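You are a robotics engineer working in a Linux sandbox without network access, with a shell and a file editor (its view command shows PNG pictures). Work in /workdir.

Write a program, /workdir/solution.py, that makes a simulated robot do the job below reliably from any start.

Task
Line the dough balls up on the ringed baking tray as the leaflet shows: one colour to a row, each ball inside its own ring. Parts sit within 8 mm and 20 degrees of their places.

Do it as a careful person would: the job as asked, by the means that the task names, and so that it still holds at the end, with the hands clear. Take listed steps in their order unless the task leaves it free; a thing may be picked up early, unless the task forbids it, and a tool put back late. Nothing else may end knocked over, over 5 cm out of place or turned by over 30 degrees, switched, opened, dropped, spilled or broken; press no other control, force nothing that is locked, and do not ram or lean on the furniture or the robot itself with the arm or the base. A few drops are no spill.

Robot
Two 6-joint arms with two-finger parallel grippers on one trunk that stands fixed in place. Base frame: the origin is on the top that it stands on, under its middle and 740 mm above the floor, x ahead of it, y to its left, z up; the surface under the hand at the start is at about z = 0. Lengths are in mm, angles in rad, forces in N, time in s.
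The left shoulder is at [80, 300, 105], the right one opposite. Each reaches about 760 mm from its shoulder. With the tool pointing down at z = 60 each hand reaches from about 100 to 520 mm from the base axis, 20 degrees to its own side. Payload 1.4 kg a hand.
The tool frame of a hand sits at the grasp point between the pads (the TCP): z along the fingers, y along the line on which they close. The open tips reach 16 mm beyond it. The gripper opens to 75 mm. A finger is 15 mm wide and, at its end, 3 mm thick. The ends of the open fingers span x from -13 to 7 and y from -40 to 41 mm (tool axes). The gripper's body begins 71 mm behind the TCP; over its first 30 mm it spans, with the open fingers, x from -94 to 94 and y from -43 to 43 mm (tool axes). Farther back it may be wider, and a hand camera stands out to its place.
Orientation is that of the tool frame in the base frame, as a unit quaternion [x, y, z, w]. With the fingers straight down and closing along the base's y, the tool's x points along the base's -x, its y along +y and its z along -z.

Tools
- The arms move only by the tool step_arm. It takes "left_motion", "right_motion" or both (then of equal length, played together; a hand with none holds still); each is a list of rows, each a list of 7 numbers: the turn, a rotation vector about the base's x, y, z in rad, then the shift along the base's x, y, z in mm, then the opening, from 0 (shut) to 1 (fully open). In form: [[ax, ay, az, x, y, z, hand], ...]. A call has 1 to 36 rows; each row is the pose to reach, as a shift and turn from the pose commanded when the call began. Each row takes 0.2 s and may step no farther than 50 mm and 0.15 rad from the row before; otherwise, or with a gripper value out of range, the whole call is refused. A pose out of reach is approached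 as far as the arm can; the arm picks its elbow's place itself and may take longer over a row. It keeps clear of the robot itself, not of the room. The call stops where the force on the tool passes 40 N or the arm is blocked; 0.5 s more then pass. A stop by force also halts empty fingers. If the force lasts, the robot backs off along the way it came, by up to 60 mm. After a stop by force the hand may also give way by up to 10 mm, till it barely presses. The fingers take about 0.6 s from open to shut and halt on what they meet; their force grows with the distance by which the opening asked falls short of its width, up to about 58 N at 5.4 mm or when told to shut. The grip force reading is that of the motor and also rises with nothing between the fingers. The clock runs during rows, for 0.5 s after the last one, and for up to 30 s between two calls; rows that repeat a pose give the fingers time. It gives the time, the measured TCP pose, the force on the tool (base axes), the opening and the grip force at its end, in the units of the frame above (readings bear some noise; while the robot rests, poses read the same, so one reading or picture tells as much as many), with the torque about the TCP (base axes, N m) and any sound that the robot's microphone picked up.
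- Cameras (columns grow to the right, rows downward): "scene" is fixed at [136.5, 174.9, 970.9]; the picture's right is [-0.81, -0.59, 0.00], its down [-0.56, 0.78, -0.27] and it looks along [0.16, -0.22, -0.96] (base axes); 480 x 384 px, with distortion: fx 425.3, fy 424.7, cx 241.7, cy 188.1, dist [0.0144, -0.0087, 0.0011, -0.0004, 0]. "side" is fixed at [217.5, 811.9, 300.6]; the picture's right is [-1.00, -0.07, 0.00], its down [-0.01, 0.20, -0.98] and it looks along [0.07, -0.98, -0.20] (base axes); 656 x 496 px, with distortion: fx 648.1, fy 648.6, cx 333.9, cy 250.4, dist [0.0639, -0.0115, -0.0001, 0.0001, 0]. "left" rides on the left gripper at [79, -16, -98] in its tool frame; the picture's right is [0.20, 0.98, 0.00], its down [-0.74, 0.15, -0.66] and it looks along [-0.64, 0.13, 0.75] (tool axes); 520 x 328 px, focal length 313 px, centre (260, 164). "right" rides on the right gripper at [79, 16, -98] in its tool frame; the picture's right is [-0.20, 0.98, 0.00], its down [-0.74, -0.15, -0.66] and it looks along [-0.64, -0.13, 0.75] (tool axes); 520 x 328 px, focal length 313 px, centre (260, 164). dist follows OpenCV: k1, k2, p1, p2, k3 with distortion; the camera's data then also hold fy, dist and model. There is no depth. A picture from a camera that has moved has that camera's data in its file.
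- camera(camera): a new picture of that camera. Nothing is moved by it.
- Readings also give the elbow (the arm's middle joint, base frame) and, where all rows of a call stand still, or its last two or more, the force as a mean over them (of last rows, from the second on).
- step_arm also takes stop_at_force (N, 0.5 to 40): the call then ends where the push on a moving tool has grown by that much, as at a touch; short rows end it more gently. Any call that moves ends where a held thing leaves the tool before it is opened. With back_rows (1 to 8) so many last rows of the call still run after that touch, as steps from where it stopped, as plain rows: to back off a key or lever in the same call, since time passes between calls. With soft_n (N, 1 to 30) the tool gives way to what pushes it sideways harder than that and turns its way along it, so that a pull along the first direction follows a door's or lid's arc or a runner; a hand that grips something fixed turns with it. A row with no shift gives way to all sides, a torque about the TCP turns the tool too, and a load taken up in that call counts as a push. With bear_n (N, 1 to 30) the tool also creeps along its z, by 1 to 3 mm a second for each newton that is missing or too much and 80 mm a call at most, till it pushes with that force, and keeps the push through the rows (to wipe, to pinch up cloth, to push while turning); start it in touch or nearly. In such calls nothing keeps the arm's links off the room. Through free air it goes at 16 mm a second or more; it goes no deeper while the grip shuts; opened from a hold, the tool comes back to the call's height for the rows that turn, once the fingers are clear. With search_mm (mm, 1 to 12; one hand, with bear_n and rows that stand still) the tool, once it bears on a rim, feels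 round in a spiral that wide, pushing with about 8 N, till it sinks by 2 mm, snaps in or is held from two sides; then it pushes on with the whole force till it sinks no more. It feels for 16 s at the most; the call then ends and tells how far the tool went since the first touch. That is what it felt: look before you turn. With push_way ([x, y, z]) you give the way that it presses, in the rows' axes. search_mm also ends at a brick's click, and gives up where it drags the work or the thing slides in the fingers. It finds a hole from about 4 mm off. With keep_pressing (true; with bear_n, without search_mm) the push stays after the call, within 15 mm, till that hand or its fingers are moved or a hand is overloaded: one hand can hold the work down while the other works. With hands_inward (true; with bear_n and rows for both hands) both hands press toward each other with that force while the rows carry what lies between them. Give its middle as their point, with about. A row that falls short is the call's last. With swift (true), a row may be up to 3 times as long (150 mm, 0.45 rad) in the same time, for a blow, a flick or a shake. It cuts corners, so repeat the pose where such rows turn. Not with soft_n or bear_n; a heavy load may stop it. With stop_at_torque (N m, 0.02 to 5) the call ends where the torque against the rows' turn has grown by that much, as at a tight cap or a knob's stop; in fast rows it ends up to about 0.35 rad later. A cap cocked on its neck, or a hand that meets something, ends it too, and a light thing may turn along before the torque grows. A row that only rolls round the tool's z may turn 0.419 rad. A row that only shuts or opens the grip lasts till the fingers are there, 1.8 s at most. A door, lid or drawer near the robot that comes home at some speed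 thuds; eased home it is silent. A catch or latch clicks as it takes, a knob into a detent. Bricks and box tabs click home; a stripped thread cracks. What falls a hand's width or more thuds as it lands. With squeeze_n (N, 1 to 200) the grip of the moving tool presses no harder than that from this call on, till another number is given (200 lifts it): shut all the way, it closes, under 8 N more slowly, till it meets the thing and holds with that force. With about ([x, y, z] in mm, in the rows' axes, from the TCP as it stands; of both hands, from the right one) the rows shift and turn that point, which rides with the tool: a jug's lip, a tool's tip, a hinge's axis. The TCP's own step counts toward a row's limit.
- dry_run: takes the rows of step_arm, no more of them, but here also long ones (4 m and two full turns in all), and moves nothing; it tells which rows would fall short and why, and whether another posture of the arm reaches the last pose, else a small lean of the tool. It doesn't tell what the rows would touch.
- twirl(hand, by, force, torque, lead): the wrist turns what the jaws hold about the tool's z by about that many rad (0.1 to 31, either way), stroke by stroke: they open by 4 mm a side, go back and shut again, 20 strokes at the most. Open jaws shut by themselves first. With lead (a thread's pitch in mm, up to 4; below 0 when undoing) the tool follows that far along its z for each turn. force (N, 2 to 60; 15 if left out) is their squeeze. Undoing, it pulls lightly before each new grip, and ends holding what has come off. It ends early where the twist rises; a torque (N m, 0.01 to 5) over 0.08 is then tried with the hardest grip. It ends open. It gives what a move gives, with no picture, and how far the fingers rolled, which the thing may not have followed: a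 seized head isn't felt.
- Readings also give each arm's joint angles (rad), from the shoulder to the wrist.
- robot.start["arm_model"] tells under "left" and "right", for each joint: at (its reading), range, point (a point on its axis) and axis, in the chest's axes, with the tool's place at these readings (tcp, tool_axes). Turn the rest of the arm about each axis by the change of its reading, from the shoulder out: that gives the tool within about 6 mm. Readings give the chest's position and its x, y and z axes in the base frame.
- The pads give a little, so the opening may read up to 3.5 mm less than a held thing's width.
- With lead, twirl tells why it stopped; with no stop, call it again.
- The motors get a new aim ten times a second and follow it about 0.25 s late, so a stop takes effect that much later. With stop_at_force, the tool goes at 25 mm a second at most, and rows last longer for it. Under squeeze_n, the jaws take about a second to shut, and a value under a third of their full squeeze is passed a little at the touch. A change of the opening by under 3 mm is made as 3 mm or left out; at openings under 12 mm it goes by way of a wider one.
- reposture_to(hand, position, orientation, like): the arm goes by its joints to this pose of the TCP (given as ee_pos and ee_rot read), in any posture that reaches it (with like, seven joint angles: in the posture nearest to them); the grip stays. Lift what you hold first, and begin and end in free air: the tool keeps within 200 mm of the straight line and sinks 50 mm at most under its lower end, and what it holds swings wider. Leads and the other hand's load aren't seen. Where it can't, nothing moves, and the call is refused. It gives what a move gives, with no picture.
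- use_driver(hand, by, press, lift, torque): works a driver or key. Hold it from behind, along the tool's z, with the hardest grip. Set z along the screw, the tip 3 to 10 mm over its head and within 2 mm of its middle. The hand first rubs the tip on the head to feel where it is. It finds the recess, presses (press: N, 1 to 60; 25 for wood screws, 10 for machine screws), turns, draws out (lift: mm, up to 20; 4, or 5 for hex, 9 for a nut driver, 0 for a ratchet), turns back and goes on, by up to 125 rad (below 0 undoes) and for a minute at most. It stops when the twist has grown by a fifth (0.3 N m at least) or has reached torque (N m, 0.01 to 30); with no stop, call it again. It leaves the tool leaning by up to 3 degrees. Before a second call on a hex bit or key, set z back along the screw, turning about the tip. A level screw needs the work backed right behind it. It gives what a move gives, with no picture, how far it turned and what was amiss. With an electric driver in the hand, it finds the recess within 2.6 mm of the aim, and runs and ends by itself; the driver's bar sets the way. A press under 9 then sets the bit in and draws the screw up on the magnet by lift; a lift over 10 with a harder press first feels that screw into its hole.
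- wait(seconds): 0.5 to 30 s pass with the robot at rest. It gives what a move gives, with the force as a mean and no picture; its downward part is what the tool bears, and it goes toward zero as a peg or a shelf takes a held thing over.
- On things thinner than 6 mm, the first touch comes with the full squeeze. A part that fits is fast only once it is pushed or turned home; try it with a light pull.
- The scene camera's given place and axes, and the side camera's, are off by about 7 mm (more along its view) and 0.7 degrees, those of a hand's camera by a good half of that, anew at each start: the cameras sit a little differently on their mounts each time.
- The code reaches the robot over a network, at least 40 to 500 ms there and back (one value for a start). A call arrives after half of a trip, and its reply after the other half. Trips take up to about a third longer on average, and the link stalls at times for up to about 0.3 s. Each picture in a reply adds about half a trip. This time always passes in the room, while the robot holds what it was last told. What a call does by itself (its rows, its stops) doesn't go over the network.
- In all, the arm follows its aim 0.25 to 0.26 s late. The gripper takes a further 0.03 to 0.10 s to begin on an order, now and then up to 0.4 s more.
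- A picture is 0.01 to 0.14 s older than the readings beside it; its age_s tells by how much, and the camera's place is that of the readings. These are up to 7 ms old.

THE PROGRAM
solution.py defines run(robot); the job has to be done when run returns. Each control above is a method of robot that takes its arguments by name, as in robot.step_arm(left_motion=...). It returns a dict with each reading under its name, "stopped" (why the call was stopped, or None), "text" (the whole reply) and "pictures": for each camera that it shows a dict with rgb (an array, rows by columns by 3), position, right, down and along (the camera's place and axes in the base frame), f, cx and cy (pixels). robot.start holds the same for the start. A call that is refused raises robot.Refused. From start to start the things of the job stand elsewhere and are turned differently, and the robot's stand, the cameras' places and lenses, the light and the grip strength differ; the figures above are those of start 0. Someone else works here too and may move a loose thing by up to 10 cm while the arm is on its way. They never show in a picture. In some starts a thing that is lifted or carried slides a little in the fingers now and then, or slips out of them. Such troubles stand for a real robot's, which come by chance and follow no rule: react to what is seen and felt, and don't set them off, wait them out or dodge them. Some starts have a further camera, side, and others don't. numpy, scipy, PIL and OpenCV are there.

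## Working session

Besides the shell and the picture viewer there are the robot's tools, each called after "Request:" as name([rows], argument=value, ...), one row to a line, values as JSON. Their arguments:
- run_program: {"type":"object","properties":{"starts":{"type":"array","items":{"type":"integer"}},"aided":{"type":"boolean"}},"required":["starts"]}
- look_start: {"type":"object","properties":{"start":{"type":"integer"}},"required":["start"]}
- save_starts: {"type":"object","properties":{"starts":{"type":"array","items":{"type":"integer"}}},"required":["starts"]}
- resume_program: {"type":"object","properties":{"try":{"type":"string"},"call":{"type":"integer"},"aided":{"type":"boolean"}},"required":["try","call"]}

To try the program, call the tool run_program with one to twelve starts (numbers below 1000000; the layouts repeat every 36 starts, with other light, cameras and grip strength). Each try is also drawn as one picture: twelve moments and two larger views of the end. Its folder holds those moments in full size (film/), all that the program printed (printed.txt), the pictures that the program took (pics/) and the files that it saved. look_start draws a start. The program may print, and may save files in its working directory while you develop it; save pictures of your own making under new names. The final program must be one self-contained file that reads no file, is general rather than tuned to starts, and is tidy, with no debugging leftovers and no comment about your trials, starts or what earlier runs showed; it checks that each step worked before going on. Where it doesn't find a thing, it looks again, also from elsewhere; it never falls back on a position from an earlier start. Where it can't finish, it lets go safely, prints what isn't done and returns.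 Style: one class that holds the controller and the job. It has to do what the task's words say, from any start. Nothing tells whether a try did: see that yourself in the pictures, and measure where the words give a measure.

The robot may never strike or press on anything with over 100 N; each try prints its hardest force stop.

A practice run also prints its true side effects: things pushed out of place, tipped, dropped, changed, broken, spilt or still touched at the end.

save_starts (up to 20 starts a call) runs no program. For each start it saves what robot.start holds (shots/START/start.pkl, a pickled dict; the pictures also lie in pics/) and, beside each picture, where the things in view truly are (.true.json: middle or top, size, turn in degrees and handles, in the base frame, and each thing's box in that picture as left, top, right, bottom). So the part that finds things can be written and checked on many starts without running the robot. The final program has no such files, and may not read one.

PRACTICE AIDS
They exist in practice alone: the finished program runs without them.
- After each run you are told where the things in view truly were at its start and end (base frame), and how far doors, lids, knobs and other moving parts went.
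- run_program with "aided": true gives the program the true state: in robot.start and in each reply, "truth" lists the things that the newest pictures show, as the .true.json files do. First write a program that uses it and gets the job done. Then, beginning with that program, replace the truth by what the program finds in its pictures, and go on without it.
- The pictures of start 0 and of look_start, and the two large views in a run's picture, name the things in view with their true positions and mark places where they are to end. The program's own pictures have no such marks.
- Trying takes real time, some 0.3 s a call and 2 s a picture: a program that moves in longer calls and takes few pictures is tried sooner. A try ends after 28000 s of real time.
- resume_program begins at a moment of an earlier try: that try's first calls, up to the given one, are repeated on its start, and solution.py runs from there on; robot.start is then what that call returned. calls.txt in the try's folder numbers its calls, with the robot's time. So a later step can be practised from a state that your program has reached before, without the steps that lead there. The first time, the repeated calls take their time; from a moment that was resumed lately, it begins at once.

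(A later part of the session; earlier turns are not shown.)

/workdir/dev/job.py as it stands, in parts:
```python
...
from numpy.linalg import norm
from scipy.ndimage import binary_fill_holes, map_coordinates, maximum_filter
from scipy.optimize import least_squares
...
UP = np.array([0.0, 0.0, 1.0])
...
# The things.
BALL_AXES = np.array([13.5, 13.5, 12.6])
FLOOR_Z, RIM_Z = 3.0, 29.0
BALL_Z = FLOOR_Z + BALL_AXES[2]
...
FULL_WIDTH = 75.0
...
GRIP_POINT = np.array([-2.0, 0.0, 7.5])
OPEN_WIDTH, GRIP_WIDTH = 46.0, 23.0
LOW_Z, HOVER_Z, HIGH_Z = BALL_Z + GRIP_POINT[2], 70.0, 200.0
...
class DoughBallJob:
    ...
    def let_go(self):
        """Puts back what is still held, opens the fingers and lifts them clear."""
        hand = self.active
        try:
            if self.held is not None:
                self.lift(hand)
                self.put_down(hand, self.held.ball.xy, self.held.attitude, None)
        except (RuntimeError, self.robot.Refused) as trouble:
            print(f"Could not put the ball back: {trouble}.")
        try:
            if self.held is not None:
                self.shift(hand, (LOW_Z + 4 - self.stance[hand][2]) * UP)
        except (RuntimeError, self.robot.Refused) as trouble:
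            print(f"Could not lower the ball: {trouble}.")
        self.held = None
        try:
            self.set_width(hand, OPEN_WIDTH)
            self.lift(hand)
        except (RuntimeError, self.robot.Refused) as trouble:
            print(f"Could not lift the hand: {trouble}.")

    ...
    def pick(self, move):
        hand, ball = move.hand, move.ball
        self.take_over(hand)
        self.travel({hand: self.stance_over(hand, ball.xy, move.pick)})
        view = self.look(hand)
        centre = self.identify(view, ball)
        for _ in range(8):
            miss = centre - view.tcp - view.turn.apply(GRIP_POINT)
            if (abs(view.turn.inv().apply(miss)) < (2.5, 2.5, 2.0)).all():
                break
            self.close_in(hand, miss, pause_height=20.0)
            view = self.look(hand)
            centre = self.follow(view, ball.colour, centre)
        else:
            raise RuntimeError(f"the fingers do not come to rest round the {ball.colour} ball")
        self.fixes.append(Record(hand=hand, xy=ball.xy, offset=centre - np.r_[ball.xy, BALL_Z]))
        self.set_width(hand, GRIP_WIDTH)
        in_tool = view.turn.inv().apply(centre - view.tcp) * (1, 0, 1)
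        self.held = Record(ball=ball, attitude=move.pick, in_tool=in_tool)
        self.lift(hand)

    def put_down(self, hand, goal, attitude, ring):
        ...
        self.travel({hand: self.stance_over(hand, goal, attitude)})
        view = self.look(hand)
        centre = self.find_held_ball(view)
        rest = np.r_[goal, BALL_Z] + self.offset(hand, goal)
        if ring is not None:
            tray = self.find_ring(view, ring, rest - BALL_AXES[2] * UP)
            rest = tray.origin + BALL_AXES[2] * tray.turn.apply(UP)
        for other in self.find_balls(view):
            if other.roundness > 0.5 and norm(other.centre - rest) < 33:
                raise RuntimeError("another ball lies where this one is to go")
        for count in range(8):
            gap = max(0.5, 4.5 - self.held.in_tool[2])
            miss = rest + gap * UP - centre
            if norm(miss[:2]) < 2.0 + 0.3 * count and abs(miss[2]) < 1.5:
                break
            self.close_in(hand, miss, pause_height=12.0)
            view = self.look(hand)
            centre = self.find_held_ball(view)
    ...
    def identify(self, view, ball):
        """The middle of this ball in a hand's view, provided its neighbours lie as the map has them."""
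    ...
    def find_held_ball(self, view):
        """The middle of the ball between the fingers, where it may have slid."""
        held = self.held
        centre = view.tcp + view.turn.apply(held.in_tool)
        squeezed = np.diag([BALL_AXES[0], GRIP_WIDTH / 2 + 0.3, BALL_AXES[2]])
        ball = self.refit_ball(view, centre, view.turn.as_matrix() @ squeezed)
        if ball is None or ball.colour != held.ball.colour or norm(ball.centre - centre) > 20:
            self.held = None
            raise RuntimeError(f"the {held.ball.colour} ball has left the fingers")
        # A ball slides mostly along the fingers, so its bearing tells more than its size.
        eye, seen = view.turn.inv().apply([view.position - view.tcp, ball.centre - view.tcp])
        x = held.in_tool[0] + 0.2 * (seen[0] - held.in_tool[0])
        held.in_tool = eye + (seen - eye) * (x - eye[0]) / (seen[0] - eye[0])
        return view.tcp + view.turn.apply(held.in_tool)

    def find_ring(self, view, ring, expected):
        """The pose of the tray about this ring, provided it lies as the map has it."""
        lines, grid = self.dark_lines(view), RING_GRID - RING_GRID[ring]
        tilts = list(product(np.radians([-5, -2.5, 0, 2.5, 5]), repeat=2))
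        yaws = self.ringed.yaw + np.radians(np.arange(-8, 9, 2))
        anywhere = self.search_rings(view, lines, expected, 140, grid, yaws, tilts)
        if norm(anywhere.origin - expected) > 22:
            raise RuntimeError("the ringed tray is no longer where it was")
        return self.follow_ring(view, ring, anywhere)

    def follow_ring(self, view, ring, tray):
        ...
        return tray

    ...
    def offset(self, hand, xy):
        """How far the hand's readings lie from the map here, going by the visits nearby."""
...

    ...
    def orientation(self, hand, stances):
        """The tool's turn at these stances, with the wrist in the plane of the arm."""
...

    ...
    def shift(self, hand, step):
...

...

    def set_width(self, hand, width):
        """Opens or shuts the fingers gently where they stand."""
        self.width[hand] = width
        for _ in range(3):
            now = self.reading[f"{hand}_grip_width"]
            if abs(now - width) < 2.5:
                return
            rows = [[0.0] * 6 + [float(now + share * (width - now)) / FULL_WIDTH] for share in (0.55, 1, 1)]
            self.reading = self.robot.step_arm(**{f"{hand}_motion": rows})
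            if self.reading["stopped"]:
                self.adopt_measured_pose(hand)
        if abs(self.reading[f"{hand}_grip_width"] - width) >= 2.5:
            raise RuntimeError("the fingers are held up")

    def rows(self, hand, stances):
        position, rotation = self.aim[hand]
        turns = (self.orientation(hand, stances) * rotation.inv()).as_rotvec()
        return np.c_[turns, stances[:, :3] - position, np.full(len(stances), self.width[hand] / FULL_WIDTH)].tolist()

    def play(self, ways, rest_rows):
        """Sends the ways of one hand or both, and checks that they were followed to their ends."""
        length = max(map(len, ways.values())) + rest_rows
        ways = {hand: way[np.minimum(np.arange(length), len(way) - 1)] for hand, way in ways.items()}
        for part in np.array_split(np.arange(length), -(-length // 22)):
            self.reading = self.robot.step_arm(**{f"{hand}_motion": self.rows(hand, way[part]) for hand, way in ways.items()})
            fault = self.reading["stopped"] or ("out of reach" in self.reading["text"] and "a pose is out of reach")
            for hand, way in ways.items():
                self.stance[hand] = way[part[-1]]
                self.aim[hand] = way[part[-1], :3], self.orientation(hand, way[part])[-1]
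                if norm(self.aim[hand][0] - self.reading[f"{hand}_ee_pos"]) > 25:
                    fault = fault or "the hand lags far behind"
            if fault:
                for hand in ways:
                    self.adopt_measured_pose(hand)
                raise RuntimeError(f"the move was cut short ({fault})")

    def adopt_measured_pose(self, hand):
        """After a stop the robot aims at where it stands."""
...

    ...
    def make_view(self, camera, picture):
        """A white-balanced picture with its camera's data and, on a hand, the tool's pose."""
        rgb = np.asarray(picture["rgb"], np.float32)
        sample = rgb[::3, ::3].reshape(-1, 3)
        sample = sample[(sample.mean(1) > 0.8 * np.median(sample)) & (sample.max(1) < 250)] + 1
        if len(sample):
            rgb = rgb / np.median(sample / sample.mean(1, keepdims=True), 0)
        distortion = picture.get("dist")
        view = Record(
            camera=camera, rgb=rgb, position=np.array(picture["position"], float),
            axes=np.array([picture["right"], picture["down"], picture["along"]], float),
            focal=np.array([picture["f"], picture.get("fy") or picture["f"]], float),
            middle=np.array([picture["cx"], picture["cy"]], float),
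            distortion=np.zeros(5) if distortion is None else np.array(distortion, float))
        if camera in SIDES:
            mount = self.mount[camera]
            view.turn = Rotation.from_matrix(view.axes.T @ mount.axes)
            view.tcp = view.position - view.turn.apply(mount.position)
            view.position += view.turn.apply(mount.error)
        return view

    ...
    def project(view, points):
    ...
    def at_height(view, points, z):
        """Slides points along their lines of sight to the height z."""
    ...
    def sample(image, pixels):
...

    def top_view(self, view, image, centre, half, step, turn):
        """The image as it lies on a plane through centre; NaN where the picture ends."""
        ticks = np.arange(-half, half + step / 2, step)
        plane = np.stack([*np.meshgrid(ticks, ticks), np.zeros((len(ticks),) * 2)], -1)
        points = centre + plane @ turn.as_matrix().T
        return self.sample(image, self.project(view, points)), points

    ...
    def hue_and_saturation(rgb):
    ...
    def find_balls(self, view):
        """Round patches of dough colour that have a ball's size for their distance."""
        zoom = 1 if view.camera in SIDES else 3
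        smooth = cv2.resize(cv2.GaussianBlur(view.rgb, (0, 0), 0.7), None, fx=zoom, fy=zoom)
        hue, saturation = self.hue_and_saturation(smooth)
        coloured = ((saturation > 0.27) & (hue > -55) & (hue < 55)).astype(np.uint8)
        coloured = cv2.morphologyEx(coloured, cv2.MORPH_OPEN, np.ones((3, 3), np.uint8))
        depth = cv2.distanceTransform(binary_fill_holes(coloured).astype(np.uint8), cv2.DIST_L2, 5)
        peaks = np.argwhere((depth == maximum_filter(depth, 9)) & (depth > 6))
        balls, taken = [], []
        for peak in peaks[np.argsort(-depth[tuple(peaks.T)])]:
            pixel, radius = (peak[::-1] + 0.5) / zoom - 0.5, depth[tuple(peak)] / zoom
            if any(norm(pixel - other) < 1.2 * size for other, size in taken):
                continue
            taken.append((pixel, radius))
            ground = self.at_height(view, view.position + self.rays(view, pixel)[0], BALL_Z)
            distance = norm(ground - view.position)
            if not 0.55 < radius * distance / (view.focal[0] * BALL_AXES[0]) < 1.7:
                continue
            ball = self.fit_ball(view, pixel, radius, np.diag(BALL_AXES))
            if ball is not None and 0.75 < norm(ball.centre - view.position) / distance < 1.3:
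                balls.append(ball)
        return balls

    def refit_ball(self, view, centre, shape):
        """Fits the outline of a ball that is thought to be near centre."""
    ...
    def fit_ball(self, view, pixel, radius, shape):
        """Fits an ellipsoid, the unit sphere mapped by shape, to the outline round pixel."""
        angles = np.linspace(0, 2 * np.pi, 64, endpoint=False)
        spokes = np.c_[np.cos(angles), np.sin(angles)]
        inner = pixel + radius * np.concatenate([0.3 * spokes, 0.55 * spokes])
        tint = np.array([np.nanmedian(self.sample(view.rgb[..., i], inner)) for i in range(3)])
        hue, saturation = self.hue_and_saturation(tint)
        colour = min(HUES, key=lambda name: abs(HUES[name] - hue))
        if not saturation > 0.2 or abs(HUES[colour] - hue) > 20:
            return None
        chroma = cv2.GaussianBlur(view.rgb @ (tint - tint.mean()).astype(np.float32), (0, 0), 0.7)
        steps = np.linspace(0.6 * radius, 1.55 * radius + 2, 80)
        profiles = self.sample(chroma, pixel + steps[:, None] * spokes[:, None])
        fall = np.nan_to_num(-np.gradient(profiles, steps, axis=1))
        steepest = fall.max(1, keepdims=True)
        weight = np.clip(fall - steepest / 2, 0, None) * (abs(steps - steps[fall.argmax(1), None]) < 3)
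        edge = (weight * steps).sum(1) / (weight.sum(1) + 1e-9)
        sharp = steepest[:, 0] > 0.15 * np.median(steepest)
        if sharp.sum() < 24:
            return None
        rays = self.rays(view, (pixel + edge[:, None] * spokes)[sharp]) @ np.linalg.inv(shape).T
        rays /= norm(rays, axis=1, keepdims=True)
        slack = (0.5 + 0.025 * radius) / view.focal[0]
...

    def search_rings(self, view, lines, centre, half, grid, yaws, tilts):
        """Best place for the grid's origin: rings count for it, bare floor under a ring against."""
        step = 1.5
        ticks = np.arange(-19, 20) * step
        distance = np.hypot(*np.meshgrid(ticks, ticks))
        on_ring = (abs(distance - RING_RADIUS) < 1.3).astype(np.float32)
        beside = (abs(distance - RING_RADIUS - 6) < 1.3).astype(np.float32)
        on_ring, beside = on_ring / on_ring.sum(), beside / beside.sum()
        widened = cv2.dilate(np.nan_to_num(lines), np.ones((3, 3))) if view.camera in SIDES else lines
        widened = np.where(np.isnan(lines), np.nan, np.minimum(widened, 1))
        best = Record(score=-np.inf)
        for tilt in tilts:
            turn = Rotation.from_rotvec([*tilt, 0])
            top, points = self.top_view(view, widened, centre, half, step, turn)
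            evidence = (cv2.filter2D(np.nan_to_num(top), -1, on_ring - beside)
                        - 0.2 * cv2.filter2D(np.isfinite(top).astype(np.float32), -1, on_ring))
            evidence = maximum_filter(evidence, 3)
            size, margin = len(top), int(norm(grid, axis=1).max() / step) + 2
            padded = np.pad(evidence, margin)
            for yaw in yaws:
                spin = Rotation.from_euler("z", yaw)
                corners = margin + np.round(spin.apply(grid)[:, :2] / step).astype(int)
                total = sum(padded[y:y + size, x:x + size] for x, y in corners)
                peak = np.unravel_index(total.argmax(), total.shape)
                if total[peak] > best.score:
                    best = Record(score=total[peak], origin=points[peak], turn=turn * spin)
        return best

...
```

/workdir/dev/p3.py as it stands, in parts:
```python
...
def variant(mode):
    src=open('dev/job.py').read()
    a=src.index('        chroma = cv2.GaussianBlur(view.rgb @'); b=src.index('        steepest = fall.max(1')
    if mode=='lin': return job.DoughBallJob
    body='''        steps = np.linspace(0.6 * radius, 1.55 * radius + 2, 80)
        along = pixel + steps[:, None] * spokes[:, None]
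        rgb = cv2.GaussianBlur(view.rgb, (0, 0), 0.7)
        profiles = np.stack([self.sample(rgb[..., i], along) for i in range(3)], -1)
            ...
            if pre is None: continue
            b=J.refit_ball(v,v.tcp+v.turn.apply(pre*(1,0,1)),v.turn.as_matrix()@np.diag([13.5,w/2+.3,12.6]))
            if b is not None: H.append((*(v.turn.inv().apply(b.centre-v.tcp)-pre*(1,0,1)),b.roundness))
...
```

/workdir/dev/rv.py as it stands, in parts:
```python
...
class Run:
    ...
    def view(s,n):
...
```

View /workdir/dev/m0.png

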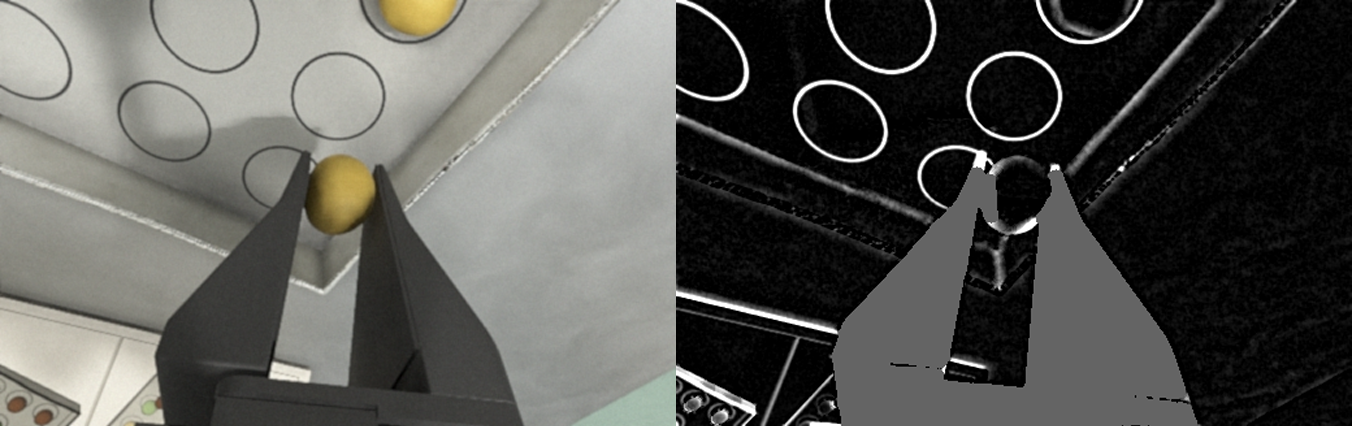

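```bash
cd /workdir; cp dev/job.py dev/job_v1.py; python3 - <<'E'
s=open('dev/job.py').read()
def rep(a,b,n=1):
    global s
    assert s.count(a)==n,(a,s.count(a)); s=s.replace(a,b)
rep("from scipy.ndimage import binary_fill_holes, map_coordinates, maximum_filter","from scipy.ndimage import binary_fill_holes, gaussian_filter1d, map_coordinates, maximum_filter")
rep("BALL_AXES = np.array([13.5, 13.5, 12.6])","BALL_AXES = np.array([13.4, 13.4, 12.5])\nSQUEEZED_AXES = np.array([13.55, 12.1, 12.65])")
rep("OPEN_WIDTH, GRIP_WIDTH = 46.0, 23.0","OPEN_WIDTH, GRIP_WIDTH = 46.0, 23.7")
# let_go
rep("""                self.shift(hand, (LOW_Z + 4 - self.stance[hand][2]) * UP)
""","""                low = LOW_Z + 2 + self.offset(hand, self.stance[hand][:2])[2]
                self.shift(hand, (low - self.stance[hand][2]) * UP)
""")
# pick
rep("""        centre = self.identify(view, ball)
        for _ in range(8):
            miss""","""        centre = self.identify(view, ball)
        height = BALL_Z + self.offset(hand, ball.xy)[2]
        for _ in range(8):
            centre = self.at_height(view, centre, np.clip(centre[2], height - 14, height + 14))
            miss""")
rep("self.held = Record(ball=ball, attitude=move.pick, in_tool=in_tool)","self.held = Record(ball=ball, attitude=move.pick, in_tool=in_tool, gripped_at=in_tool[0])")
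rep("""            if other.roundness > 0.5 and norm(other.centre - rest) < 33:
""","""            apart = norm(self.project(view, other.centre) - self.project(view, centre))
            if other.roundness > 0.5 and apart > 18 and norm(other.centre - rest) < 33:
""")
rep("""        squeezed = np.diag([BALL_AXES[0], GRIP_WIDTH / 2 + 0.3, BALL_AXES[2]])
        ball = self.refit_ball(view, centre, view.turn.as_matrix() @ squeezed)
        if ball is None or ball.colour != held.ball.colour or norm(ball.centre - centre) > 20:
            self.held = None
""","""        ball = self.refit_ball(view, centre, view.turn.as_matrix() * SQUEEZED_AXES)
        if ball is None or ball.colour != held.ball.colour or norm(ball.centre - centre) > 20:
            if self.reading[f"{view.camera}_grasp_force"] > 1.5:
                return centre
            self.held = None
""")
rep("""        x = held.in_tool[0] + 0.2 * (seen[0] - held.in_tool[0])
""","""        x = np.clip(held.gripped_at, seen[0] - 2.5, seen[0] + 2.5)
""")
rep("""        anywhere = self.search_rings(view, lines, expected, 140, grid, yaws, tilts)
        if norm(anywhere.origin - expected) > 22:
            raise RuntimeError("the ringed tray is no longer where it was")
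        return self.follow_ring(view, ring, anywhere)
""","""        tray = self.search_rings(view, lines, expected, 140, grid, yaws, tilts, near=22)
        if norm(tray.origin - expected) > 22:
            raise RuntimeError("the ringed tray is no longer where it was")
        return self.follow_ring(view, ring, tray)
""")
rep('''    def search_rings(self, view, lines, centre, half, grid, yaws, tilts):
        """Best place for the grid's origin: rings count for it, bare floor under a ring against."""
''','''    def search_rings(self, view, lines, centre, half, grid, yaws, tilts, near=0):
        """Best place for the grid's origin: rings count for it, bare floor under a ring against.

        Part of a grid fits in several places, so those near the centre get a head start.
        """
''')
rep("""            padded = np.pad(evidence, margin)
""","""            padded, head_start = np.pad(evidence, margin), 0.3 * (norm(points - centre, axis=2) < near)
""")
rep("total = sum(padded[y:y + size, x:x + size] for x, y in corners)","total = head_start + sum(padded[y:y + size, x:x + size] for x, y in corners)")
# set_width
a=s.index("    def set_width(self"); b=s.index("    def play(self")
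s=s[:a]+'''    def set_width(self, hand, width):
        """Opens or shuts the fingers where they stand. They shut in short steps, as long ones overshoot."""
        self.width[hand] = width
        for tries_left in range(4, -1, -1):
            excess = self.reading[f"{hand}_grip_width"] - width
            if abs(excess) < 2.0:
                return
            if not tries_left:
                raise RuntimeError("the fingers are held up")
            steps = np.arange(0, excess - 1.5, 3.5)[::-1] if excess > 0 else np.array([0.45 * excess, 0])
            rows = [[0.0] * 6 + [float(width + step) / FULL_WIDTH] for step in np.repeat(steps, 1 + (abs(steps) < 8))]
            self.reading = self.robot.step_arm(**{f"{hand}_motion": rows})
            if self.reading["stopped"]:
                self.adopt_measured_pose(hand)

    def rows(self, hand, stances):
        """Rows from the present aim; their rotation vectors run on smoothly past half a turn."""
        position, rotation = self.aim[hand]
        turns = (self.orientation(hand, stances) * rotation.inv()).as_rotvec()
        for before, turn in zip(turns, turns[1:]):
            if norm(turn - before) > np.pi:
                turn *= 1 - 2 * np.pi / norm(turn)
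        return np.c_[turns, stances[:, :3] - position, np.full(len(stances), self.width[hand] / FULL_WIDTH)].tolist()

'''+s[b:]
# edge measure
a=s.index('        chroma = cv2.GaussianBlur(view.rgb @'); b=s.index('        steepest = fall.max(1')
s=s[:a]+'''        # The outline is where the picture changes fastest while the ball's tint fades.
        steps = np.linspace(0.6 * radius, 1.55 * radius + 2, 80)
        profiles = self.sample_colours(view, pixel + steps[:, None] * spokes[:, None])
        purity = np.log(profiles + 12) @ (np.log(tint + 12) - np.log(tint + 12).mean())
        fading = gaussian_filter1d(np.nan_to_num(-np.gradient(purity, axis=1)), 1.5 / (steps[1] - steps[0]), axis=1)
        fall = np.maximum(fading, 0) * np.nan_to_num(norm(np.gradient(profiles, axis=1), axis=2))
'''+s[b:]
rep("tint = np.array([np.nanmedian(self.sample(view.rgb[..., i], inner)) for i in range(3)])","tint = np.median(np.nan_to_num(self.sample_colours(view, inner)), 0)")
rep("""            camera=camera, rgb=rgb, position=np.array(picture["position"], float),
""","""            camera=camera, rgb=rgb, smooth=cv2.GaussianBlur(rgb, (0, 0), 0.7),
            position=np.array(picture["position"], float),
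""")
rep("smooth = cv2.resize(cv2.GaussianBlur(view.rgb, (0, 0), 0.7), None, fx=zoom, fy=zoom)\n        hue, saturation = self.hue_and_saturation(smooth)","hue, saturation = self.hue_and_saturation(cv2.resize(view.smooth, None, fx=zoom, fy=zoom))")
rep("""    def top_view(self""","""    def sample_colours(self, view, pixels):
        return np.stack([self.sample(view.smooth[..., channel], pixels) for channel in range(3)], -1)

    def top_view(self""")
open('dev/job.py','w').write(s)
E
cat dev/p1.py
```

```text
import sys,time; sys.path.insert(0,'dev')
from geo import load,truth,pickle
from job import *
np.set_printoptions(suppress=True,linewidth=200,precision=2)
def cases():
    for s in range(36): yield s,'s',load(s)['pictures']['scene']
    for s in (4,6,8,9,12,17,20,30): yield s,'p',pickle.load(open(f'runs/007_start{s}/park.pkl','rb'))[0]['pictures']['scene']
for s,k,pic in cases():
    J=DoughBallJob(Record(start=load(s))); v=J.make_view('scene',pic); T=truth(s)
    t0=time.time(); B=J.find_balls(v); t1=time.time()
    P=np.array([J.at_height(v,b.centre,BALL_Z)[:2] for b in B]); TB=np.array([t['centre'][:2] for t in T if 'ball' in t['name']])
    D=P[:,None]-TB[None]; d=norm(D,axis=2); c=D[d<60]; o=max(c,key=lambda o:(norm(D-o,axis=2)<6).sum()-norm(o)/100) if len(c) else np.zeros(2); off=np.median(D[norm(D-o,axis=2)<6],0) if len(c) else o; d=norm(D-off,axis=2); m=d.min(1)<8
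    cols=''.join(str(sum(b.colour==c for b,ok in zip(B,m) if ok)) for c in HUES)
    ex=[(b.colour[0],float(round(b.roundness,2)),int(x)) for b,ok,x in zip(B,m,d.min(1)) if not ok]
    sp=J.find_supply_tray(v,TB.mean(0)+[25,-20]); t2=time.time()
    rc=cv2.minAreaRect(TB.astype(np.float32))
    print(s,k,cols,'off',off.round(),'rms %.1f'%d.min(1)[m].std(),'round %.2f'%min([b.roundness for b,ok in zip(B,m) if ok]+[9]),ex,'| sup',(sp.centre-off-rc[0]).round(),'%.0f %.2f'%((np.degrees(sp.yaw)-rc[2]+45)%90-45,sp.score),np.round(rc[1]))
print(t1-t0,t2-t1)
```

```bash
cd /workdir; python3 - <<'E'
s=open('dev/p1.py').read()
s=s.replace("    sp=J.find_supply_tray(v,TB.mean(0)+[25,-20]); t2=time.time()\n","    t2=time.time()\n").replace(",ex,'| sup',(sp.centre-off-rc[0]).round(),'%.0f %.2f'%((np.degrees(sp.yaw)-rc[2]+45)%90-45,sp.score),np.round(rc[1]))",",ex)")
open('dev/p1.py','w').write(s)
E
python3 dev/p1.py | cut -c1-170; python3 - <<'E'
s=open('/workdir/dev/p3.py').read()
s=s.replace("    src=open('dev/job.py').read()\n","    return job.DoughBallJob\n").replace("np.diag([13.5,w/2+.3,12.6])","np.diag([13.55,w/2+.3,12.65])")
open('/workdir/dev/p3.py','w').write(s)
E
python3 dev/p3.py lin 009
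```

```text
0 s 555 off [14.  0.] rms 1.1 round 1.00 [('y', 0.8, 291), ('y', 1.0, 381), ('b', 1.0, 216)]
1 s 555 off [10.  2.] rms 0.6 round 1.00 [('y', 0.64, 171), ('g', 1.0, 364), ('b', 1.0, 257)]
2 s 555 off [ -8. -13.] rms 0.4 round 1.00 [('y', 0.8, 379), ('y', 0.7, 139), ('g', 0.78, 303), ('b', 0.67, 355)]
3 s 555 off [-4. -3.] rms 0.5 round 1.00 [('y', 1.0, 472), ('g', 1.0, 440), ('y', 0.69, 142)]
4 s 555 off [-9. -7.] rms 0.4 round 1.00 [('b', 1.0, 343)]
5 s 555 off [ 20. -16.] rms 0.5 round 0.97 [('y', 0.58, 407)]
6 s 555 off [ 5. 31.] rms 0.5 round 1.00 [('y', 1.0, 433), ('g', 1.0, 420)]
7 s 555 off [-14.  -1.] rms 0.4 round 1.00 [('g', 1.0, 488), ('b', 1.0, 328)]
8 s 555 off [-17. -11.] rms 0.5 round 0.78 [('y', 1.0, 420), ('b', 1.0, 273)]
9 s 555 off [-11.   4.] rms 0.7 round 1.00 [('b', 0.56, 667), ('b', 0.53, 688), ('y', 1.0, 415), ('g', 1.0, 436), ('b', 1.0, 302)]
10 s 555 off [2. 1.] rms 0.6 round 1.00 [('y', 0.77, 167), ('y', 1.0, 423), ('b', 1.0, 297)]
11 s 555 off [ -4. -13.] rms 0.5 round 1.00 [('y', 0.59, 153), ('y', 1.0, 539), ('b', 1.0, 448), ('b', 0.5, 148), ('b', 0.75, 173), ('b', 0.5, 175)]
12 s 555 off [-15.  11.] rms 0.4 round 1.00 [('b', 0.62, 742), ('y', 1.0, 478), ('g', 1.0, 467), ('b', 0.34, 757), ('b', 0.66, 289), ('b', 0.55, 281)]
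13 s 555 off [12.  9.] rms 0.3 round 1.00 [('y', 1.0, 406), ('g', 1.0, 386), ('b', 0.78, 884), ('b', 0.58, 286), ('b', 0.59, 247), ('b', 0.62, 271), ('b', 0.67, 237)]
14 s 555 off [ 0. 10.] rms 0.3 round 0.67 [('b', 0.92, 276)]
15 s 555 off [-18.  -5.] rms 0.5 round 1.00 [('y', 0.91, 420), ('g', 1.0, 374), ('b', 0.59, 246), ('b', 0.66, 319), ('b', 0.64, 307), ('b', 0.52, 270), ('b', 0.47, 300), 
16 s 555 off [4. 5.] rms 0.5 round 1.00 [('b', 0.47, 776), ('y', 0.98, 342), ('g', 1.0, 375), ('b', 0.86, 264)]
17 s 555 off [  4. -13.] rms 0.5 round 0.91 [('g', 0.91, 326), ('y', 0.67, 330), ('b', 0.28, 776)]
18 s 555 off [2. 7.] rms 0.4 round 1.00 [('b', 0.59, 737), ('y', 1.0, 434), ('g', 1.0, 442), ('b', 0.34, 757), ('b', 1.0, 314)]
19 s 555 off [11.  6.] rms 0.6 round 1.00 [('y', 0.75, 215), ('y', 1.0, 392), ('b', 1.0, 260)]
20 s 555 off [6. 9.] rms 0.5 round 1.00 [('y', 1.0, 418), ('g', 1.0, 429), ('b', 0.53, 1131), ('b', 0.61, 318), ('b', 0.62, 240), ('b', 0.75, 861), ('b', 0.56, 288), ('b'
21 s 555 off [12.  3.] rms 0.5 round 1.00 [('b', 0.58, 777), ('y', 1.0, 477), ('g', 1.0, 468)]
22 s 555 off [18.  4.] rms 0.7 round 1.00 [('y', 0.78, 127), ('y', 1.0, 494), ('g', 1.0, 512)]
23 s 555 off [15. -3.] rms 0.4 round 1.00 [('y', 1.0, 334), ('y', 0.77, 166), ('g', 1.0, 297), ('b', 0.83, 264)]
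24 s 555 off [8. 3.] rms 0.5 round 1.00 [('b', 0.59, 171), ('y', 0.66, 135), ('y', 1.0, 367), ('b', 1.0, 245)]
25 s 555 off [  9. -11.] rms 0.4 round 1.00 [('y', 0.64, 137), ('y', 1.0, 460), ('b', 1.0, 355)]
26 s 555 off [-2. -1.] rms 0.6 round 0.88 [('b', 0.7, 231)]
27 s 555 off [17. -0.] rms 0.2 round 1.00 [('y', 0.5, 151), ('b', 0.83, 253)]
28 s 555 off [-38. -16.] rms 0.4 round 1.00 [('b', 0.59, 878), ('y', 1.0, 362), ('g', 1.0, 334)]
29 s 555 off [ 15. -14.] rms 0.6 round 1.00 [('y', 0.72, 239), ('y', 0.83, 305)]
30 s 555 off [-7.  4.] rms 0.5 round 1.00 [('y', 1.0, 374), ('g', 1.0, 381), ('b', 0.59, 414), ('b', 1.0, 286), ('b', 0.52, 206), ('b', 0.58, 423)]
31 s 555 off [  2. -10.] rms 0.6 round 1.00 [('b', 0.41, 750), ('y', 1.0, 471), ('g', 1.0, 436), ('b', 0.52, 795), ('b', 1.0, 346)]
32 s 555 off [ 6. -1.] rms 0.4 round 1.00 [('y', 1.0, 374), ('g', 1.0, 350), ('b', 0.94, 317)]
33 s 555 off [  8. -10.] rms 0.9 round 1.00 [('y', 0.66, 153), ('y', 1.0, 539), ('g', 1.0, 510), ('b', 1.0, 423), ('b', 0.5, 169), ('b', 0.56, 223)]
34 s 555 off [-2. -2.] rms 0.4 round 1.00 [('y', 0.66, 120), ('b', 0.64, 167), ('y', 1.0, 384), ('b', 1.0, 334)]
35 s 555 off [-9. 11.] rms 0.6 round 1.00 [('y', 1.0, 403), ('b', 1.0, 220), ('b', 0.7, 715)]
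4 p 555 off [-9. -7.] rms 0.3 round 1.00 [('b', 1.0, 343)]
6 p 555 off [ 5. 31.] rms 0.5 round 1.00 [('y', 1.0, 433), ('g', 1.0, 420), ('b', 0.69, 805)]
8 p 555 off [-17. -12.] rms 0.5 round 1.00 [('y', 0.7, 159), ('y', 1.0, 420), ('b', 1.0, 273)]
9 p 555 off [-11.   4.] rms 0.6 round 1.00 [('b', 0.55, 667), ('y', 0.94, 222), ('b', 0.53, 687), ('y', 1.0, 415), ('g', 1.0, 436), ('b', 1.0, 302)]
12 p 555 off [-15.  11.] rms 0.4 round 1.00 [('b', 0.7, 740), ('y', 1.0, 478), ('g', 1.0, 467), ('b', 0.62, 284), ('b', 0.69, 294), ('b', 1.0, 355)]
17 p 555 off [  4. -14.] rms 0.5 round 0.94 [('g', 0.91, 326), ('y', 0.67, 329)]
20 p 555 off [6. 9.] rms 0.5 round 1.00 [('b', 0.56, 479), ('y', 1.0, 417), ('g', 1.0, 429), ('b', 0.55, 1131), ('b', 0.55, 242), ('b', 0.58, 287), ('b', 0.73, 861), ('b'
30 p 555 off [-7.  4.] rms 0.5 round 1.00 [('y', 1.0, 374), ('b', 0.55, 410), ('g', 1.0, 381), ('b', 1.0, 286), ('b', 0.5, 622)]
0.12588191032409668 0.0006961822509765625
lin y n27 0.3+-0.8[-0.9 2.0] g n22 -0.0+-0.6[-0.8 1.6] b n24 0.6+-0.7[-0.5 2.0] | held n 49 [-0.07  0.72 -0.07  0.88] [0.96 0.31 1.29 0.09] [-2.25  1.19]
```

```bash
cd /workdir; cat dev/job.py dev/tail.py > solution.py; cat dev/plansim.py | head -50; time python3 dev/plansim.py | cut -c1-200
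```

```text
import sys,time; sys.path.insert(0,'dev')
from geo import load,truth
from job import *
import json
def setup(s):
    st=load(s); J=DoughBallJob(Record(start=st)); v=J.make_view('scene',st['pictures']['scene']); T=truth(s)
    B=J.find_balls(v); P=np.array([J.at_height(v,b.centre,BALL_Z)[:2] for b in B]); TB=np.array([t['centre'][:2] for t in T if 'ball' in t['name']])
    D=P[:,None]-TB[None]; c=D[norm(D,axis=2)<60]; o=max(c,key=lambda o:(norm(D-o,axis=2)<6).sum())
    J.balls=[Record(colour=B[norm(P-o-x,axis=1).argmin()].colour,xy=x) for x in TB]
    J.map_supply_tray(J.balls); tr=[t for t in T if 'tray' in t['name']][0]; c=np.array(tr['centre'][:2])
    R=Rotation.from_euler('z',tr['yaw'],degrees=True).apply(RING_GRID)[:,:2]+c
    if (R[:5].mean(0)-c)@c<0: R=R[::-1]
    J.rings=R; J.ringed=Record(centre=c,yaw=np.radians(tr['yaw']),half=RINGED_HALF); J.reaches=lambda *a:True
    return J
if __name__=='__main__':
  for s in map(int,sys.argv[1:]) if sys.argv[1:] else range(36):
    J=setup(s); seq=''; worst=(0,); t0=time.time(); rmax=0; lean=[]
    for n in range(70):
        m=J.next_move()
        if m is None: break
        for xy,a in((m.ball.xy,m.pick),(m.goal,m.place)):
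            c=J.grip_costs(m.hand,xy,[m.ball],{})[a]; r=J.polar(m.hand,xy)[0]; rmax=max(rmax,r)
            worst=max(worst,(round(float(c),1),int(r),*np.degrees(ATTITUDES[a]).round().astype(int).tolist()))
        m.ball.xy=m.goal; J.active=m.hand
        ch=m.ball.colour[0]; seq+=(ch.upper() if m.hand=='left' else ch)+('' if J.home_of(m.ball) is not None else '.' if m.ring is None else ':')
    print(s,n,len(J.empty_rings()),seq,worst,int(rmax),'%.0fs'%(time.time()-t0))
0 24 0 Yy:y:y.YYYy:YGg.g:g:g.GGGGBbbbb.B (3.9, 478, 0, 105) 478 6s
1 20 0 YYYYy.YGGg.g.g.GGGBBBBb.B (3.3, 474, 0, 105) 474 7s
2 15 0 YYYYYGGGGGBBBBB (3.7, 477, 0, 105) 477 0s
3 19 0 YYYYYGGg.g.g.GGGBBBBb.B (2.4, 466, 0, 105) 466 5s
4 25 0 YYYy.y.YYGg.g.g.g.GGGGBb.b.b.b.BBBB (3.1, 480, 16, 0) 480 6s
5 18 0 YYYYYGGGg.g.GGBBBBb.B (3.6, 476, 0, 105) 476 5s
6 15 0 YYYYYGGGGGBBBBB (3.1, 129, 0, -50) 456 0s
7 15 0 YYYYYGGGGGBBBBB (2.5, 464, 0, -105) 464 0s
8 16 0 yyyyy:Ygggggbbbbb (3.8, 485, 5, 105) 485 1s
9 19 0 yyyyy:YggggGgbbbBbBb (2.8, 469, 0, 105) 469 2s
10 16 0 YYYYYGGGGg.GBBBBB (1.9, 145, 0, 50) 459 3s
11 15 0 YYYYYGGGGGBBBBB (2.0, 460, 0, 105) 460 0s
12 15 0 YYYYYGGGGGBBBBB (3.1, 123, 0, -33) 441 0s
13 15 0 YYYYYGGGGGBBBBB (1.1, 439, 10, 0) 439 0s
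14 28 0 Yb.y.y.y:y:YYYYGg.g.g.g:GGGGb.bb.bb.BBb.B (5.9, 502, 5, -105) 502 8s
15 15 0 YYYYYGGGGGBBBBB (0.4, 318, 0, 70) 403 0s
16 21 0 YYYYy.YGGGg.g.GGBBb.b.b.BBB (2.1, 464, 0, -105) 464 7s
17 15 0 YYYYYGGGGGBBBBB (5.3, 496, 5, 105) 496 1s
18 22 0 YYYy.y.YYGGg.g.g.GGGBBBb.b.BB (3.4, 475, 0, 105) 480 7s
19 27 0 y:y:y:b.y.YYYYy:YGgg:g.g:GGGbbBbBbBb (2.9, 458, 0, -88) 464 6s
20 15 0 YYYYYGGGGGBBBBB (0.8, 149, 0, -15) 404 0s
21 15 0 YYYYYGGGGGBBBBB (0.9, 441, 0, -105) 441 0s
22 15 0 YYYYYGGGGGBBBBB (3.4, 475, 0, -105) 475 0s
23 24 0 YYYy.y.YYGg.g.g.g.GGGGBBb.b.b.BBB (3.4, 475, 0, 105) 475 7s
24 26 0 Yb.y.y:y:y:YYYYGg.g.g:g:GGGGb.bbbb.BB (6.6, 507, 5, 105) 507 6s
25 28 0 y:y:y:y.b.y.YYYYy:YGg:gg:g.GGGbbBbBbBb (4.4, 476, 5, -88) 485 7s
26 23 0 YYYy.y.YYGg.g.g.g:GGGGBbbb.Bb.B (3.1, 481, 16, 0) 481 5s
27 24 0 YYy:y.y:YYYGgg.g:g.GGGBbb.b.BBb.B (3.3, 483, 16, 0) 483 5s
28 15 0 YYYYYGGGGGBBBBB (0.7, 430, 10, 0) 430 0s
29 16 0 YYYYYGGGGg.GBBBBB (3.7, 483, 5, -105) 483 3s
30 27 0 Yy:b.y.y.y:YYYYGg.g:g.g.GGGGbbb.Bb.Bb.B (4.0, 487, 5, -105) 487 6s
31 22 0 YYYy.y.YYGGg.g.g.GGGBBBb.b.BB (3.2, 474, 0, 105) 474 7s
32 18 0 YYYYYGGGg.g.GGBBBBb.B (2.5, 124, 0, -33) 463 5s
33 15 0 YYYYYGGGGGBBBBB (1.8, 461, 0, -105) 461 0s
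34 28 0 Yy.b.y.y:YYYy.YGg.g.g.g:GGGGb.b.bb.b.BBBB (5.0, 482, 0, 105) 482 7s
35 24 0 YYy:y.y:YYYGgg.g:g.GGGBbb.b.BBb.B (4.5, 481, 0, -105) 484 6s
real	2m12.435s
user	2m12.188s
sys	0m0.452s
```

Request:
run_program(starts=[15,0,8,24], aided=true)

```text
start 15: the program ran to its end; ended at 801 s after 394 calls; force stops 8, the hardest at 49 N; side effects: pandan broken; picture: runs/011_start15/film.png
truly, at the start (base frame, mm): ringed baking tray middle [243.0, 524.0, 14.0], turned 168.0 degrees; chilled dough ball middle [232.0, 224.0, 16.0], turned -13.0 degrees; chilled dough ball middle [354.0, 276.0, 16.0], turned 84.0 degrees; chilled dough ball middle [286.0, 157.0, 16.0], turned 130.0 degrees; chilled dough ball middle [345.0, 155.0, 16.0], turned -137.0 degrees; chilled dough ball middle [287.0, 220.0, 16.0], turned -92.0 degrees; chilled dough ball middle [405.0, 90.0, 16.0], turned -3.0 degrees; chilled dough ball middle [350.0, 216.0, 16.0], turned -160.0 degrees; chilled dough ball middle [344.0, 94.0, 16.0], turned -110.0 degrees; chilled dough ball middle [289.0, 282.0, 16.0], turned -173.0 degrees; chilled dough ball middle [224.0, 99.0, 16.0], turned -111.0 degrees; chilled dough ball middle [229.0, 158.0, 16.0], turned -89.0 degrees; chilled dough ball middle [285.0, 94.0, 16.0], turned -69.0 degrees; chilled dough ball middle [408.0, 214.0, 16.0], turned -19.0 degrees; chilled dough ball middle [234.0, 285.0, 16.0], turned 175.0 degrees; chilled dough ball middle [410.0, 277.0, 16.0], turned -45.0 degrees
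truly, at the end (base frame, mm): ringed baking tray middle [243.0, 524.0, 14.0], turned 168.0 degrees; chilled dough ball middle [255.0, 582.0, 16.0], turned 65.0 degrees; chilled dough ball middle [154.0, 604.0, 16.0], turned 123.0 degrees; chilled dough ball middle [306.0, 571.0, 16.0], turned -149.0 degrees; chilled dough ball middle [358.0, 561.0, 16.0], turned -107.0 degrees; chilled dough ball middle [205.0, 594.0, 16.0], turned -9.0 degrees; chilled dough ball middle [142.0, 546.0, 16.0], turned 97.0 degrees; chilled dough ball middle [295.0, 513.0, 16.0], turned -102.0 degrees; chilled dough ball middle [243.0, 524.0, 16.0], turned -44.0 degrees; chilled dough ball middle [193.0, 537.0, 16.0], turned -108.0 degrees; chilled dough ball middle [224.0, 99.0, 16.0], turned -106.0 degrees; chilled dough ball middle [229.0, 158.0, 16.0], turned -89.0 degrees; chilled dough ball middle [285.0, 94.0, 16.0], turned -69.0 degrees; chilled dough ball middle [407.0, 214.0, 16.0], turned -19.0 degrees; chilled dough ball middle [234.0, 284.0, 16.0], turned 175.0 degrees; chilled dough ball middle [410.0, 277.0, 16.0], turned -45.0 degrees
Looking again: the move was cut short (stopped in row 1 (left hand): the held thing left the tool; the commanded pose is now the measured one).
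Looking again: the green ball has left the fingers.
Looking again: the green ball is no longer where it was.
Looking again: the move was cut short (stopped in row 2 (left hand): the force on the tool passed its limit at 45 N (the readings are from after the stop); the commanded pose is now the measured one).
Looking again: the move was cut short (stopped in row 4 (left hand): the force on the tool passed its limit at 46 N (the readings are from after the stop); the commanded pose is now the measured one).
Looking again: the green ball is no longer under the hand.
Looking again: the green ball is no longer where it was.
Looking again: the move was cut short (stopped in row 3 (left hand): the force on the tool passed its limit at 43 N (the readings are from after the stop); the commanded pose is now the measured one).
Looking again: the green ball is no longer where it was.
Looking again: the move was cut short (stopped in row 3 (left hand): the force on the tool passed its limit at 46 N (the readings are from after the stop); the commanded pose is now the measured one).
Looking again: the move was cut short (stopped in row 3 (left hand): the force on the tool passed its limit at 49 N (the readings are from after the stop); the commanded pose is now the measured one).
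Looking again: the move was cut short (stopped in row 3 (left hand): the force on the tool passed its limit at 44 N (the readings are from after the stop); the commanded pose is now the measured one).
Looking again: the move was cut short (stopped in row 4 (left hand): the force on the tool passed its limit at 42 N (the readings are from after the stop); the commanded pose is now the measured one).
Looking again: the green ball is no longer where it was.
Looking again: the move was cut short (stopped in row 3 (left hand): the force on the tool passed its limit at 42 N (the readings are from after the stop); the commanded pose is now the measured one).
Not done: the green row lacks 1 of its 5 balls.
Not done: the brown row lacks 5 of its 5 balls.

start 0: the program ran to its end; ended at 66 s after 46 calls; force stops 0; side effects: none; picture: runs/011_start0/film.png
truly, at the start (base frame, mm): ringed baking tray middle [291.0, 172.0, 14.0], turned 170.0 degrees; chilled dough ball middle [288.0, -100.0, 16.0], turned -12.0 degrees; chilled dough ball middle [408.0, -45.0, 16.0], turned 85.0 degrees; chilled dough ball middle [343.0, -166.0, 16.0], turned 131.0 degrees; chilled dough ball middle [401.0, -167.0, 16.0], turned -136.0 degrees; chilled dough ball middle [343.0, -103.0, 16.0], turned -90.0 degrees; chilled dough ball middle [463.0, -231.0, 16.0], turned -2.0 degrees; chilled dough ball middle [406.0, -105.0, 16.0], turned -159.0 degrees; chilled dough ball middle [402.0, -228.0, 16.0], turned -109.0 degrees; chilled dough ball middle [343.0, -41.0, 16.0], turned -172.0 degrees; chilled dough ball middle [282.0, -225.0, 16.0], turned -110.0 degrees; chilled dough ball middle [286.0, -166.0, 16.0], turned -88.0 degrees; chilled dough ball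 middle [343.0, -229.0, 16.0], turned -68.0 degrees; chilled dough ball middle [463.0, -106.0, 16.0], turned -18.0 degrees; chilled dough ball middle [288.0, -40.0, 16.0], turned 176.0 degrees; chilled dough ball middle [464.0, -43.0, 16.0], turned -44.0 degrees
truly, at the end (base frame, mm): ringed baking tray middle [291.0, 172.0, 14.0], turned 170.0 degrees; chilled dough ball middle [288.0, -100.0, 16.0], turned -12.0 degrees; chilled dough ball middle [408.0, -45.0, 16.0], turned 85.0 degrees; chilled dough ball middle [343.0, -166.0, 16.0], turned 131.0 degrees; chilled dough ball middle [401.0, -168.0, 16.0], turned -136.0 degrees; chilled dough ball middle [230.0, 122.0, 16.0], turned 36.0 degrees; chilled dough ball middle [463.0, -231.0, 16.0], turned -2.0 degrees; chilled dough ball middle [406.0, -105.0, 16.0], turned -159.0 degrees; chilled dough ball middle [402.0, -228.0, 16.0], turned -109.0 degrees; chilled dough ball middle [343.0, -41.0, 16.0], turned -172.0 degrees; chilled dough ball middle [282.0, -225.0, 16.0], turned -110.0 degrees; chilled dough ball middle [286.0, -166.0, 16.0], turned -88.0 degrees; chilled dough ball middle [343.0, -229.0, 16.0], turned -68.0 degrees; chilled dough ball middle [463.0, -106.0, 16.0], turned -18.0 degrees; chilled dough ball middle [288.0, -40.0, 16.0], turned 176.0 degrees; chilled dough ball middle [464.0, -43.0, 16.0], turned -44.0 degrees
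Cannot go on: row 1 steps farther than a row can; nothing moved.
Could not put the ball back: row 1 steps farther than a row can; nothing moved.
Could not lower the ball: row 1 steps farther than a row can; nothing moved.
Could not lift the hand: row 1 steps farther than a row can; nothing moved.
Not done: the yellow row lacks 5 of its 5 balls.
Not done: the green row lacks 5 of its 5 balls.
Not done: the brown row lacks 5 of its 5 balls.

start 8: the program ran to its end; ended at 30 s after 22 calls; force stops 0; side effects: none; picture: runs/011_start8/film.png
truly, at the start (base frame, mm): ringed baking tray middle [250.0, 66.0, 14.0], turned -12.0 degrees; chilled dough ball middle [222.0, -213.0, 16.0], turned -20.0 degrees; chilled dough ball middle [349.0, -175.0, 16.0], turned 76.0 degrees; chilled dough ball middle [267.0, -286.0, 16.0], turned 123.0 degrees; chilled dough ball middle [325.0, -295.0, 16.0], turned -144.0 degrees; chilled dough ball middle [276.0, -223.0, 16.0], turned -99.0 degrees; chilled dough ball middle [376.0, -367.0, 16.0], turned -10.0 degrees; chilled dough ball middle [338.0, -235.0, 16.0], turned -168.0 degrees; chilled dough ball middle [317.0, -355.0, 16.0], turned -118.0 degrees; chilled dough ball middle [286.0, -162.0, 16.0], turned 180.0 degrees; chilled dough ball middle [198.0, -335.0, 16.0], turned -118.0 degrees; chilled dough ball middle [211.0, -278.0, 16.0], turned -96.0 degrees; chilled dough ball middle [258.0, -348.0, 16.0], turned -76.0 degrees; chilled dough ball middle [395.0, -244.0, 16.0], turned -26.0 degrees; chilled dough ball middle [231.0, -153.0, 16.0], turned 168.0 degrees; chilled dough ball middle [405.0, -182.0, 16.0], turned -52.0 degrees
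truly, at the end (base frame, mm): ringed baking tray middle [250.0, 66.0, 14.0], turned -12.0 degrees; chilled dough ball middle [222.0, -213.0, 16.0], turned -20.0 degrees; chilled dough ball middle [349.0, -175.0, 16.0], turned 76.0 degrees; chilled dough ball middle [267.0, -286.0, 16.0], turned 123.0 degrees; chilled dough ball middle [325.0, -295.0, 16.0], turned -144.0 degrees; chilled dough ball middle [276.0, -223.0, 16.0], turned -99.0 degrees; chilled dough ball middle [376.0, -367.0, 16.0], turned -10.0 degrees; chilled dough ball middle [338.0, -235.0, 16.0], turned -168.0 degrees; chilled dough ball middle [317.0, -355.0, 16.0], turned -118.0 degrees; chilled dough ball middle [286.0, -162.0, 16.0], turned 180.0 degrees; chilled dough ball middle [198.0, -335.0, 16.0], turned -118.0 degrees; chilled dough ball middle [211.0, -278.0, 16.0], turned -96.0 degrees; chilled dough ball middle [258.0, -348.0, 16.0], turned -76.0 degrees; chilled dough ball middle [395.0, -244.0, 16.0], turned -26.0 degrees; chilled dough ball middle [231.0, -153.0, 16.0], turned 168.0 degrees; chilled dough ball middle [405.0, -182.0, 16.0], turned -52.0 degrees
Cannot go on: row 1 steps farther than a row can; nothing moved.
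Could not put the ball back: row 1 steps farther than a row can; nothing moved.
Could not lower the ball: row 1 steps farther than a row can; nothing moved.
Could not lift the hand: row 1 steps farther than a row can; nothing moved.
Not done: the yellow row lacks 5 of its 5 balls.
Not done: the green row lacks 5 of its 5 balls.
Not done: the brown row lacks 5 of its 5 balls.

start 24: the program ran to its end; ended at 30 s after 22 calls; force stops 0; side effects: floured tray is still touched; picture: runs/011_start24/film.png
truly, at the start (base frame, mm): ringed baking tray middle [332.0, 179.0, 14.0], turned 158.0 degrees; chilled dough ball middle [280.0, -157.0, 16.0], turned -8.0 degrees; chilled dough ball middle [396.0, -93.0, 16.0], turned 89.0 degrees; chilled dough ball middle [340.0, -218.0, 16.0], turned 136.0 degrees; chilled dough ball middle [398.0, -215.0, 16.0], turned -132.0 degrees; chilled dough ball middle [335.0, -155.0, 16.0], turned -86.0 degrees; chilled dough ball middle [464.0, -274.0, 16.0], turned 2.0 degrees; chilled dough ball middle [398.0, -153.0, 16.0], turned -155.0 degrees; chilled dough ball middle [403.0, -276.0, 16.0], turned -105.0 degrees; chilled dough ball middle [331.0, -94.0, 16.0], turned -168.0 degrees; chilled dough ball middle [283.0, -282.0, 16.0], turned -105.0 degrees; chilled dough ball middle [283.0, -223.0, 16.0], turned -83.0 degrees; chilled dough ball middle [344.0, -281.0, 16.0], turned -64.0 degrees; chilled dough ball middle [456.0, -150.0, 16.0], turned -14.0 degrees; chilled dough ball middle [276.0, -97.0, 16.0], turned 180.0 degrees; chilled dough ball middle [452.0, -87.0, 16.0], turned -40.0 degrees
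truly, at the end (base frame, mm): ringed baking tray middle [332.0, 179.0, 14.0], turned 158.0 degrees; chilled dough ball middle [276.0, -157.0, 16.0], turned -8.0 degrees; chilled dough ball middle [392.0, -93.0, 16.0], turned 89.0 degrees; chilled dough ball middle [337.0, -218.0, 16.0], turned 136.0 degrees; chilled dough ball middle [395.0, -215.0, 16.0], turned -132.0 degrees; chilled dough ball middle [332.0, -155.0, 16.0], turned -86.0 degrees; chilled dough ball middle [461.0, -273.0, 16.0], turned 2.0 degrees; chilled dough ball middle [395.0, -153.0, 16.0], turned -155.0 degrees; chilled dough ball middle [401.0, -275.0, 16.0], turned -105.0 degrees; chilled dough ball middle [328.0, -94.0, 16.0], turned -167.0 degrees; chilled dough ball middle [280.0, -282.0, 16.0], turned -105.0 degrees; chilled dough ball middle [280.0, -223.0, 16.0], turned -83.0 degrees; chilled dough ball middle [342.0, -281.0, 16.0], turned -64.0 degrees; chilled dough ball middle [452.0, -149.0, 16.0], turned -13.0 degrees; chilled dough ball middle [268.0, -97.0, 16.0], turned 180.0 degrees; chilled dough ball middle [448.0, -87.0, 16.0], turned -40.0 degrees
Cannot go on: row 1 steps farther than a row can; nothing moved.
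Could not put the ball back: row 1 steps farther than a row can; nothing moved.
Could not lower the ball: row 1 steps farther than a row can; nothing moved.
Could not lift the hand: row 1 steps farther than a row can; nothing moved.
Not done: the yellow row lacks 5 of its 5 balls.
Not done: the green row lacks 5 of its 5 balls.
Not done: the brown row lacks 5 of its 5 balls.
```

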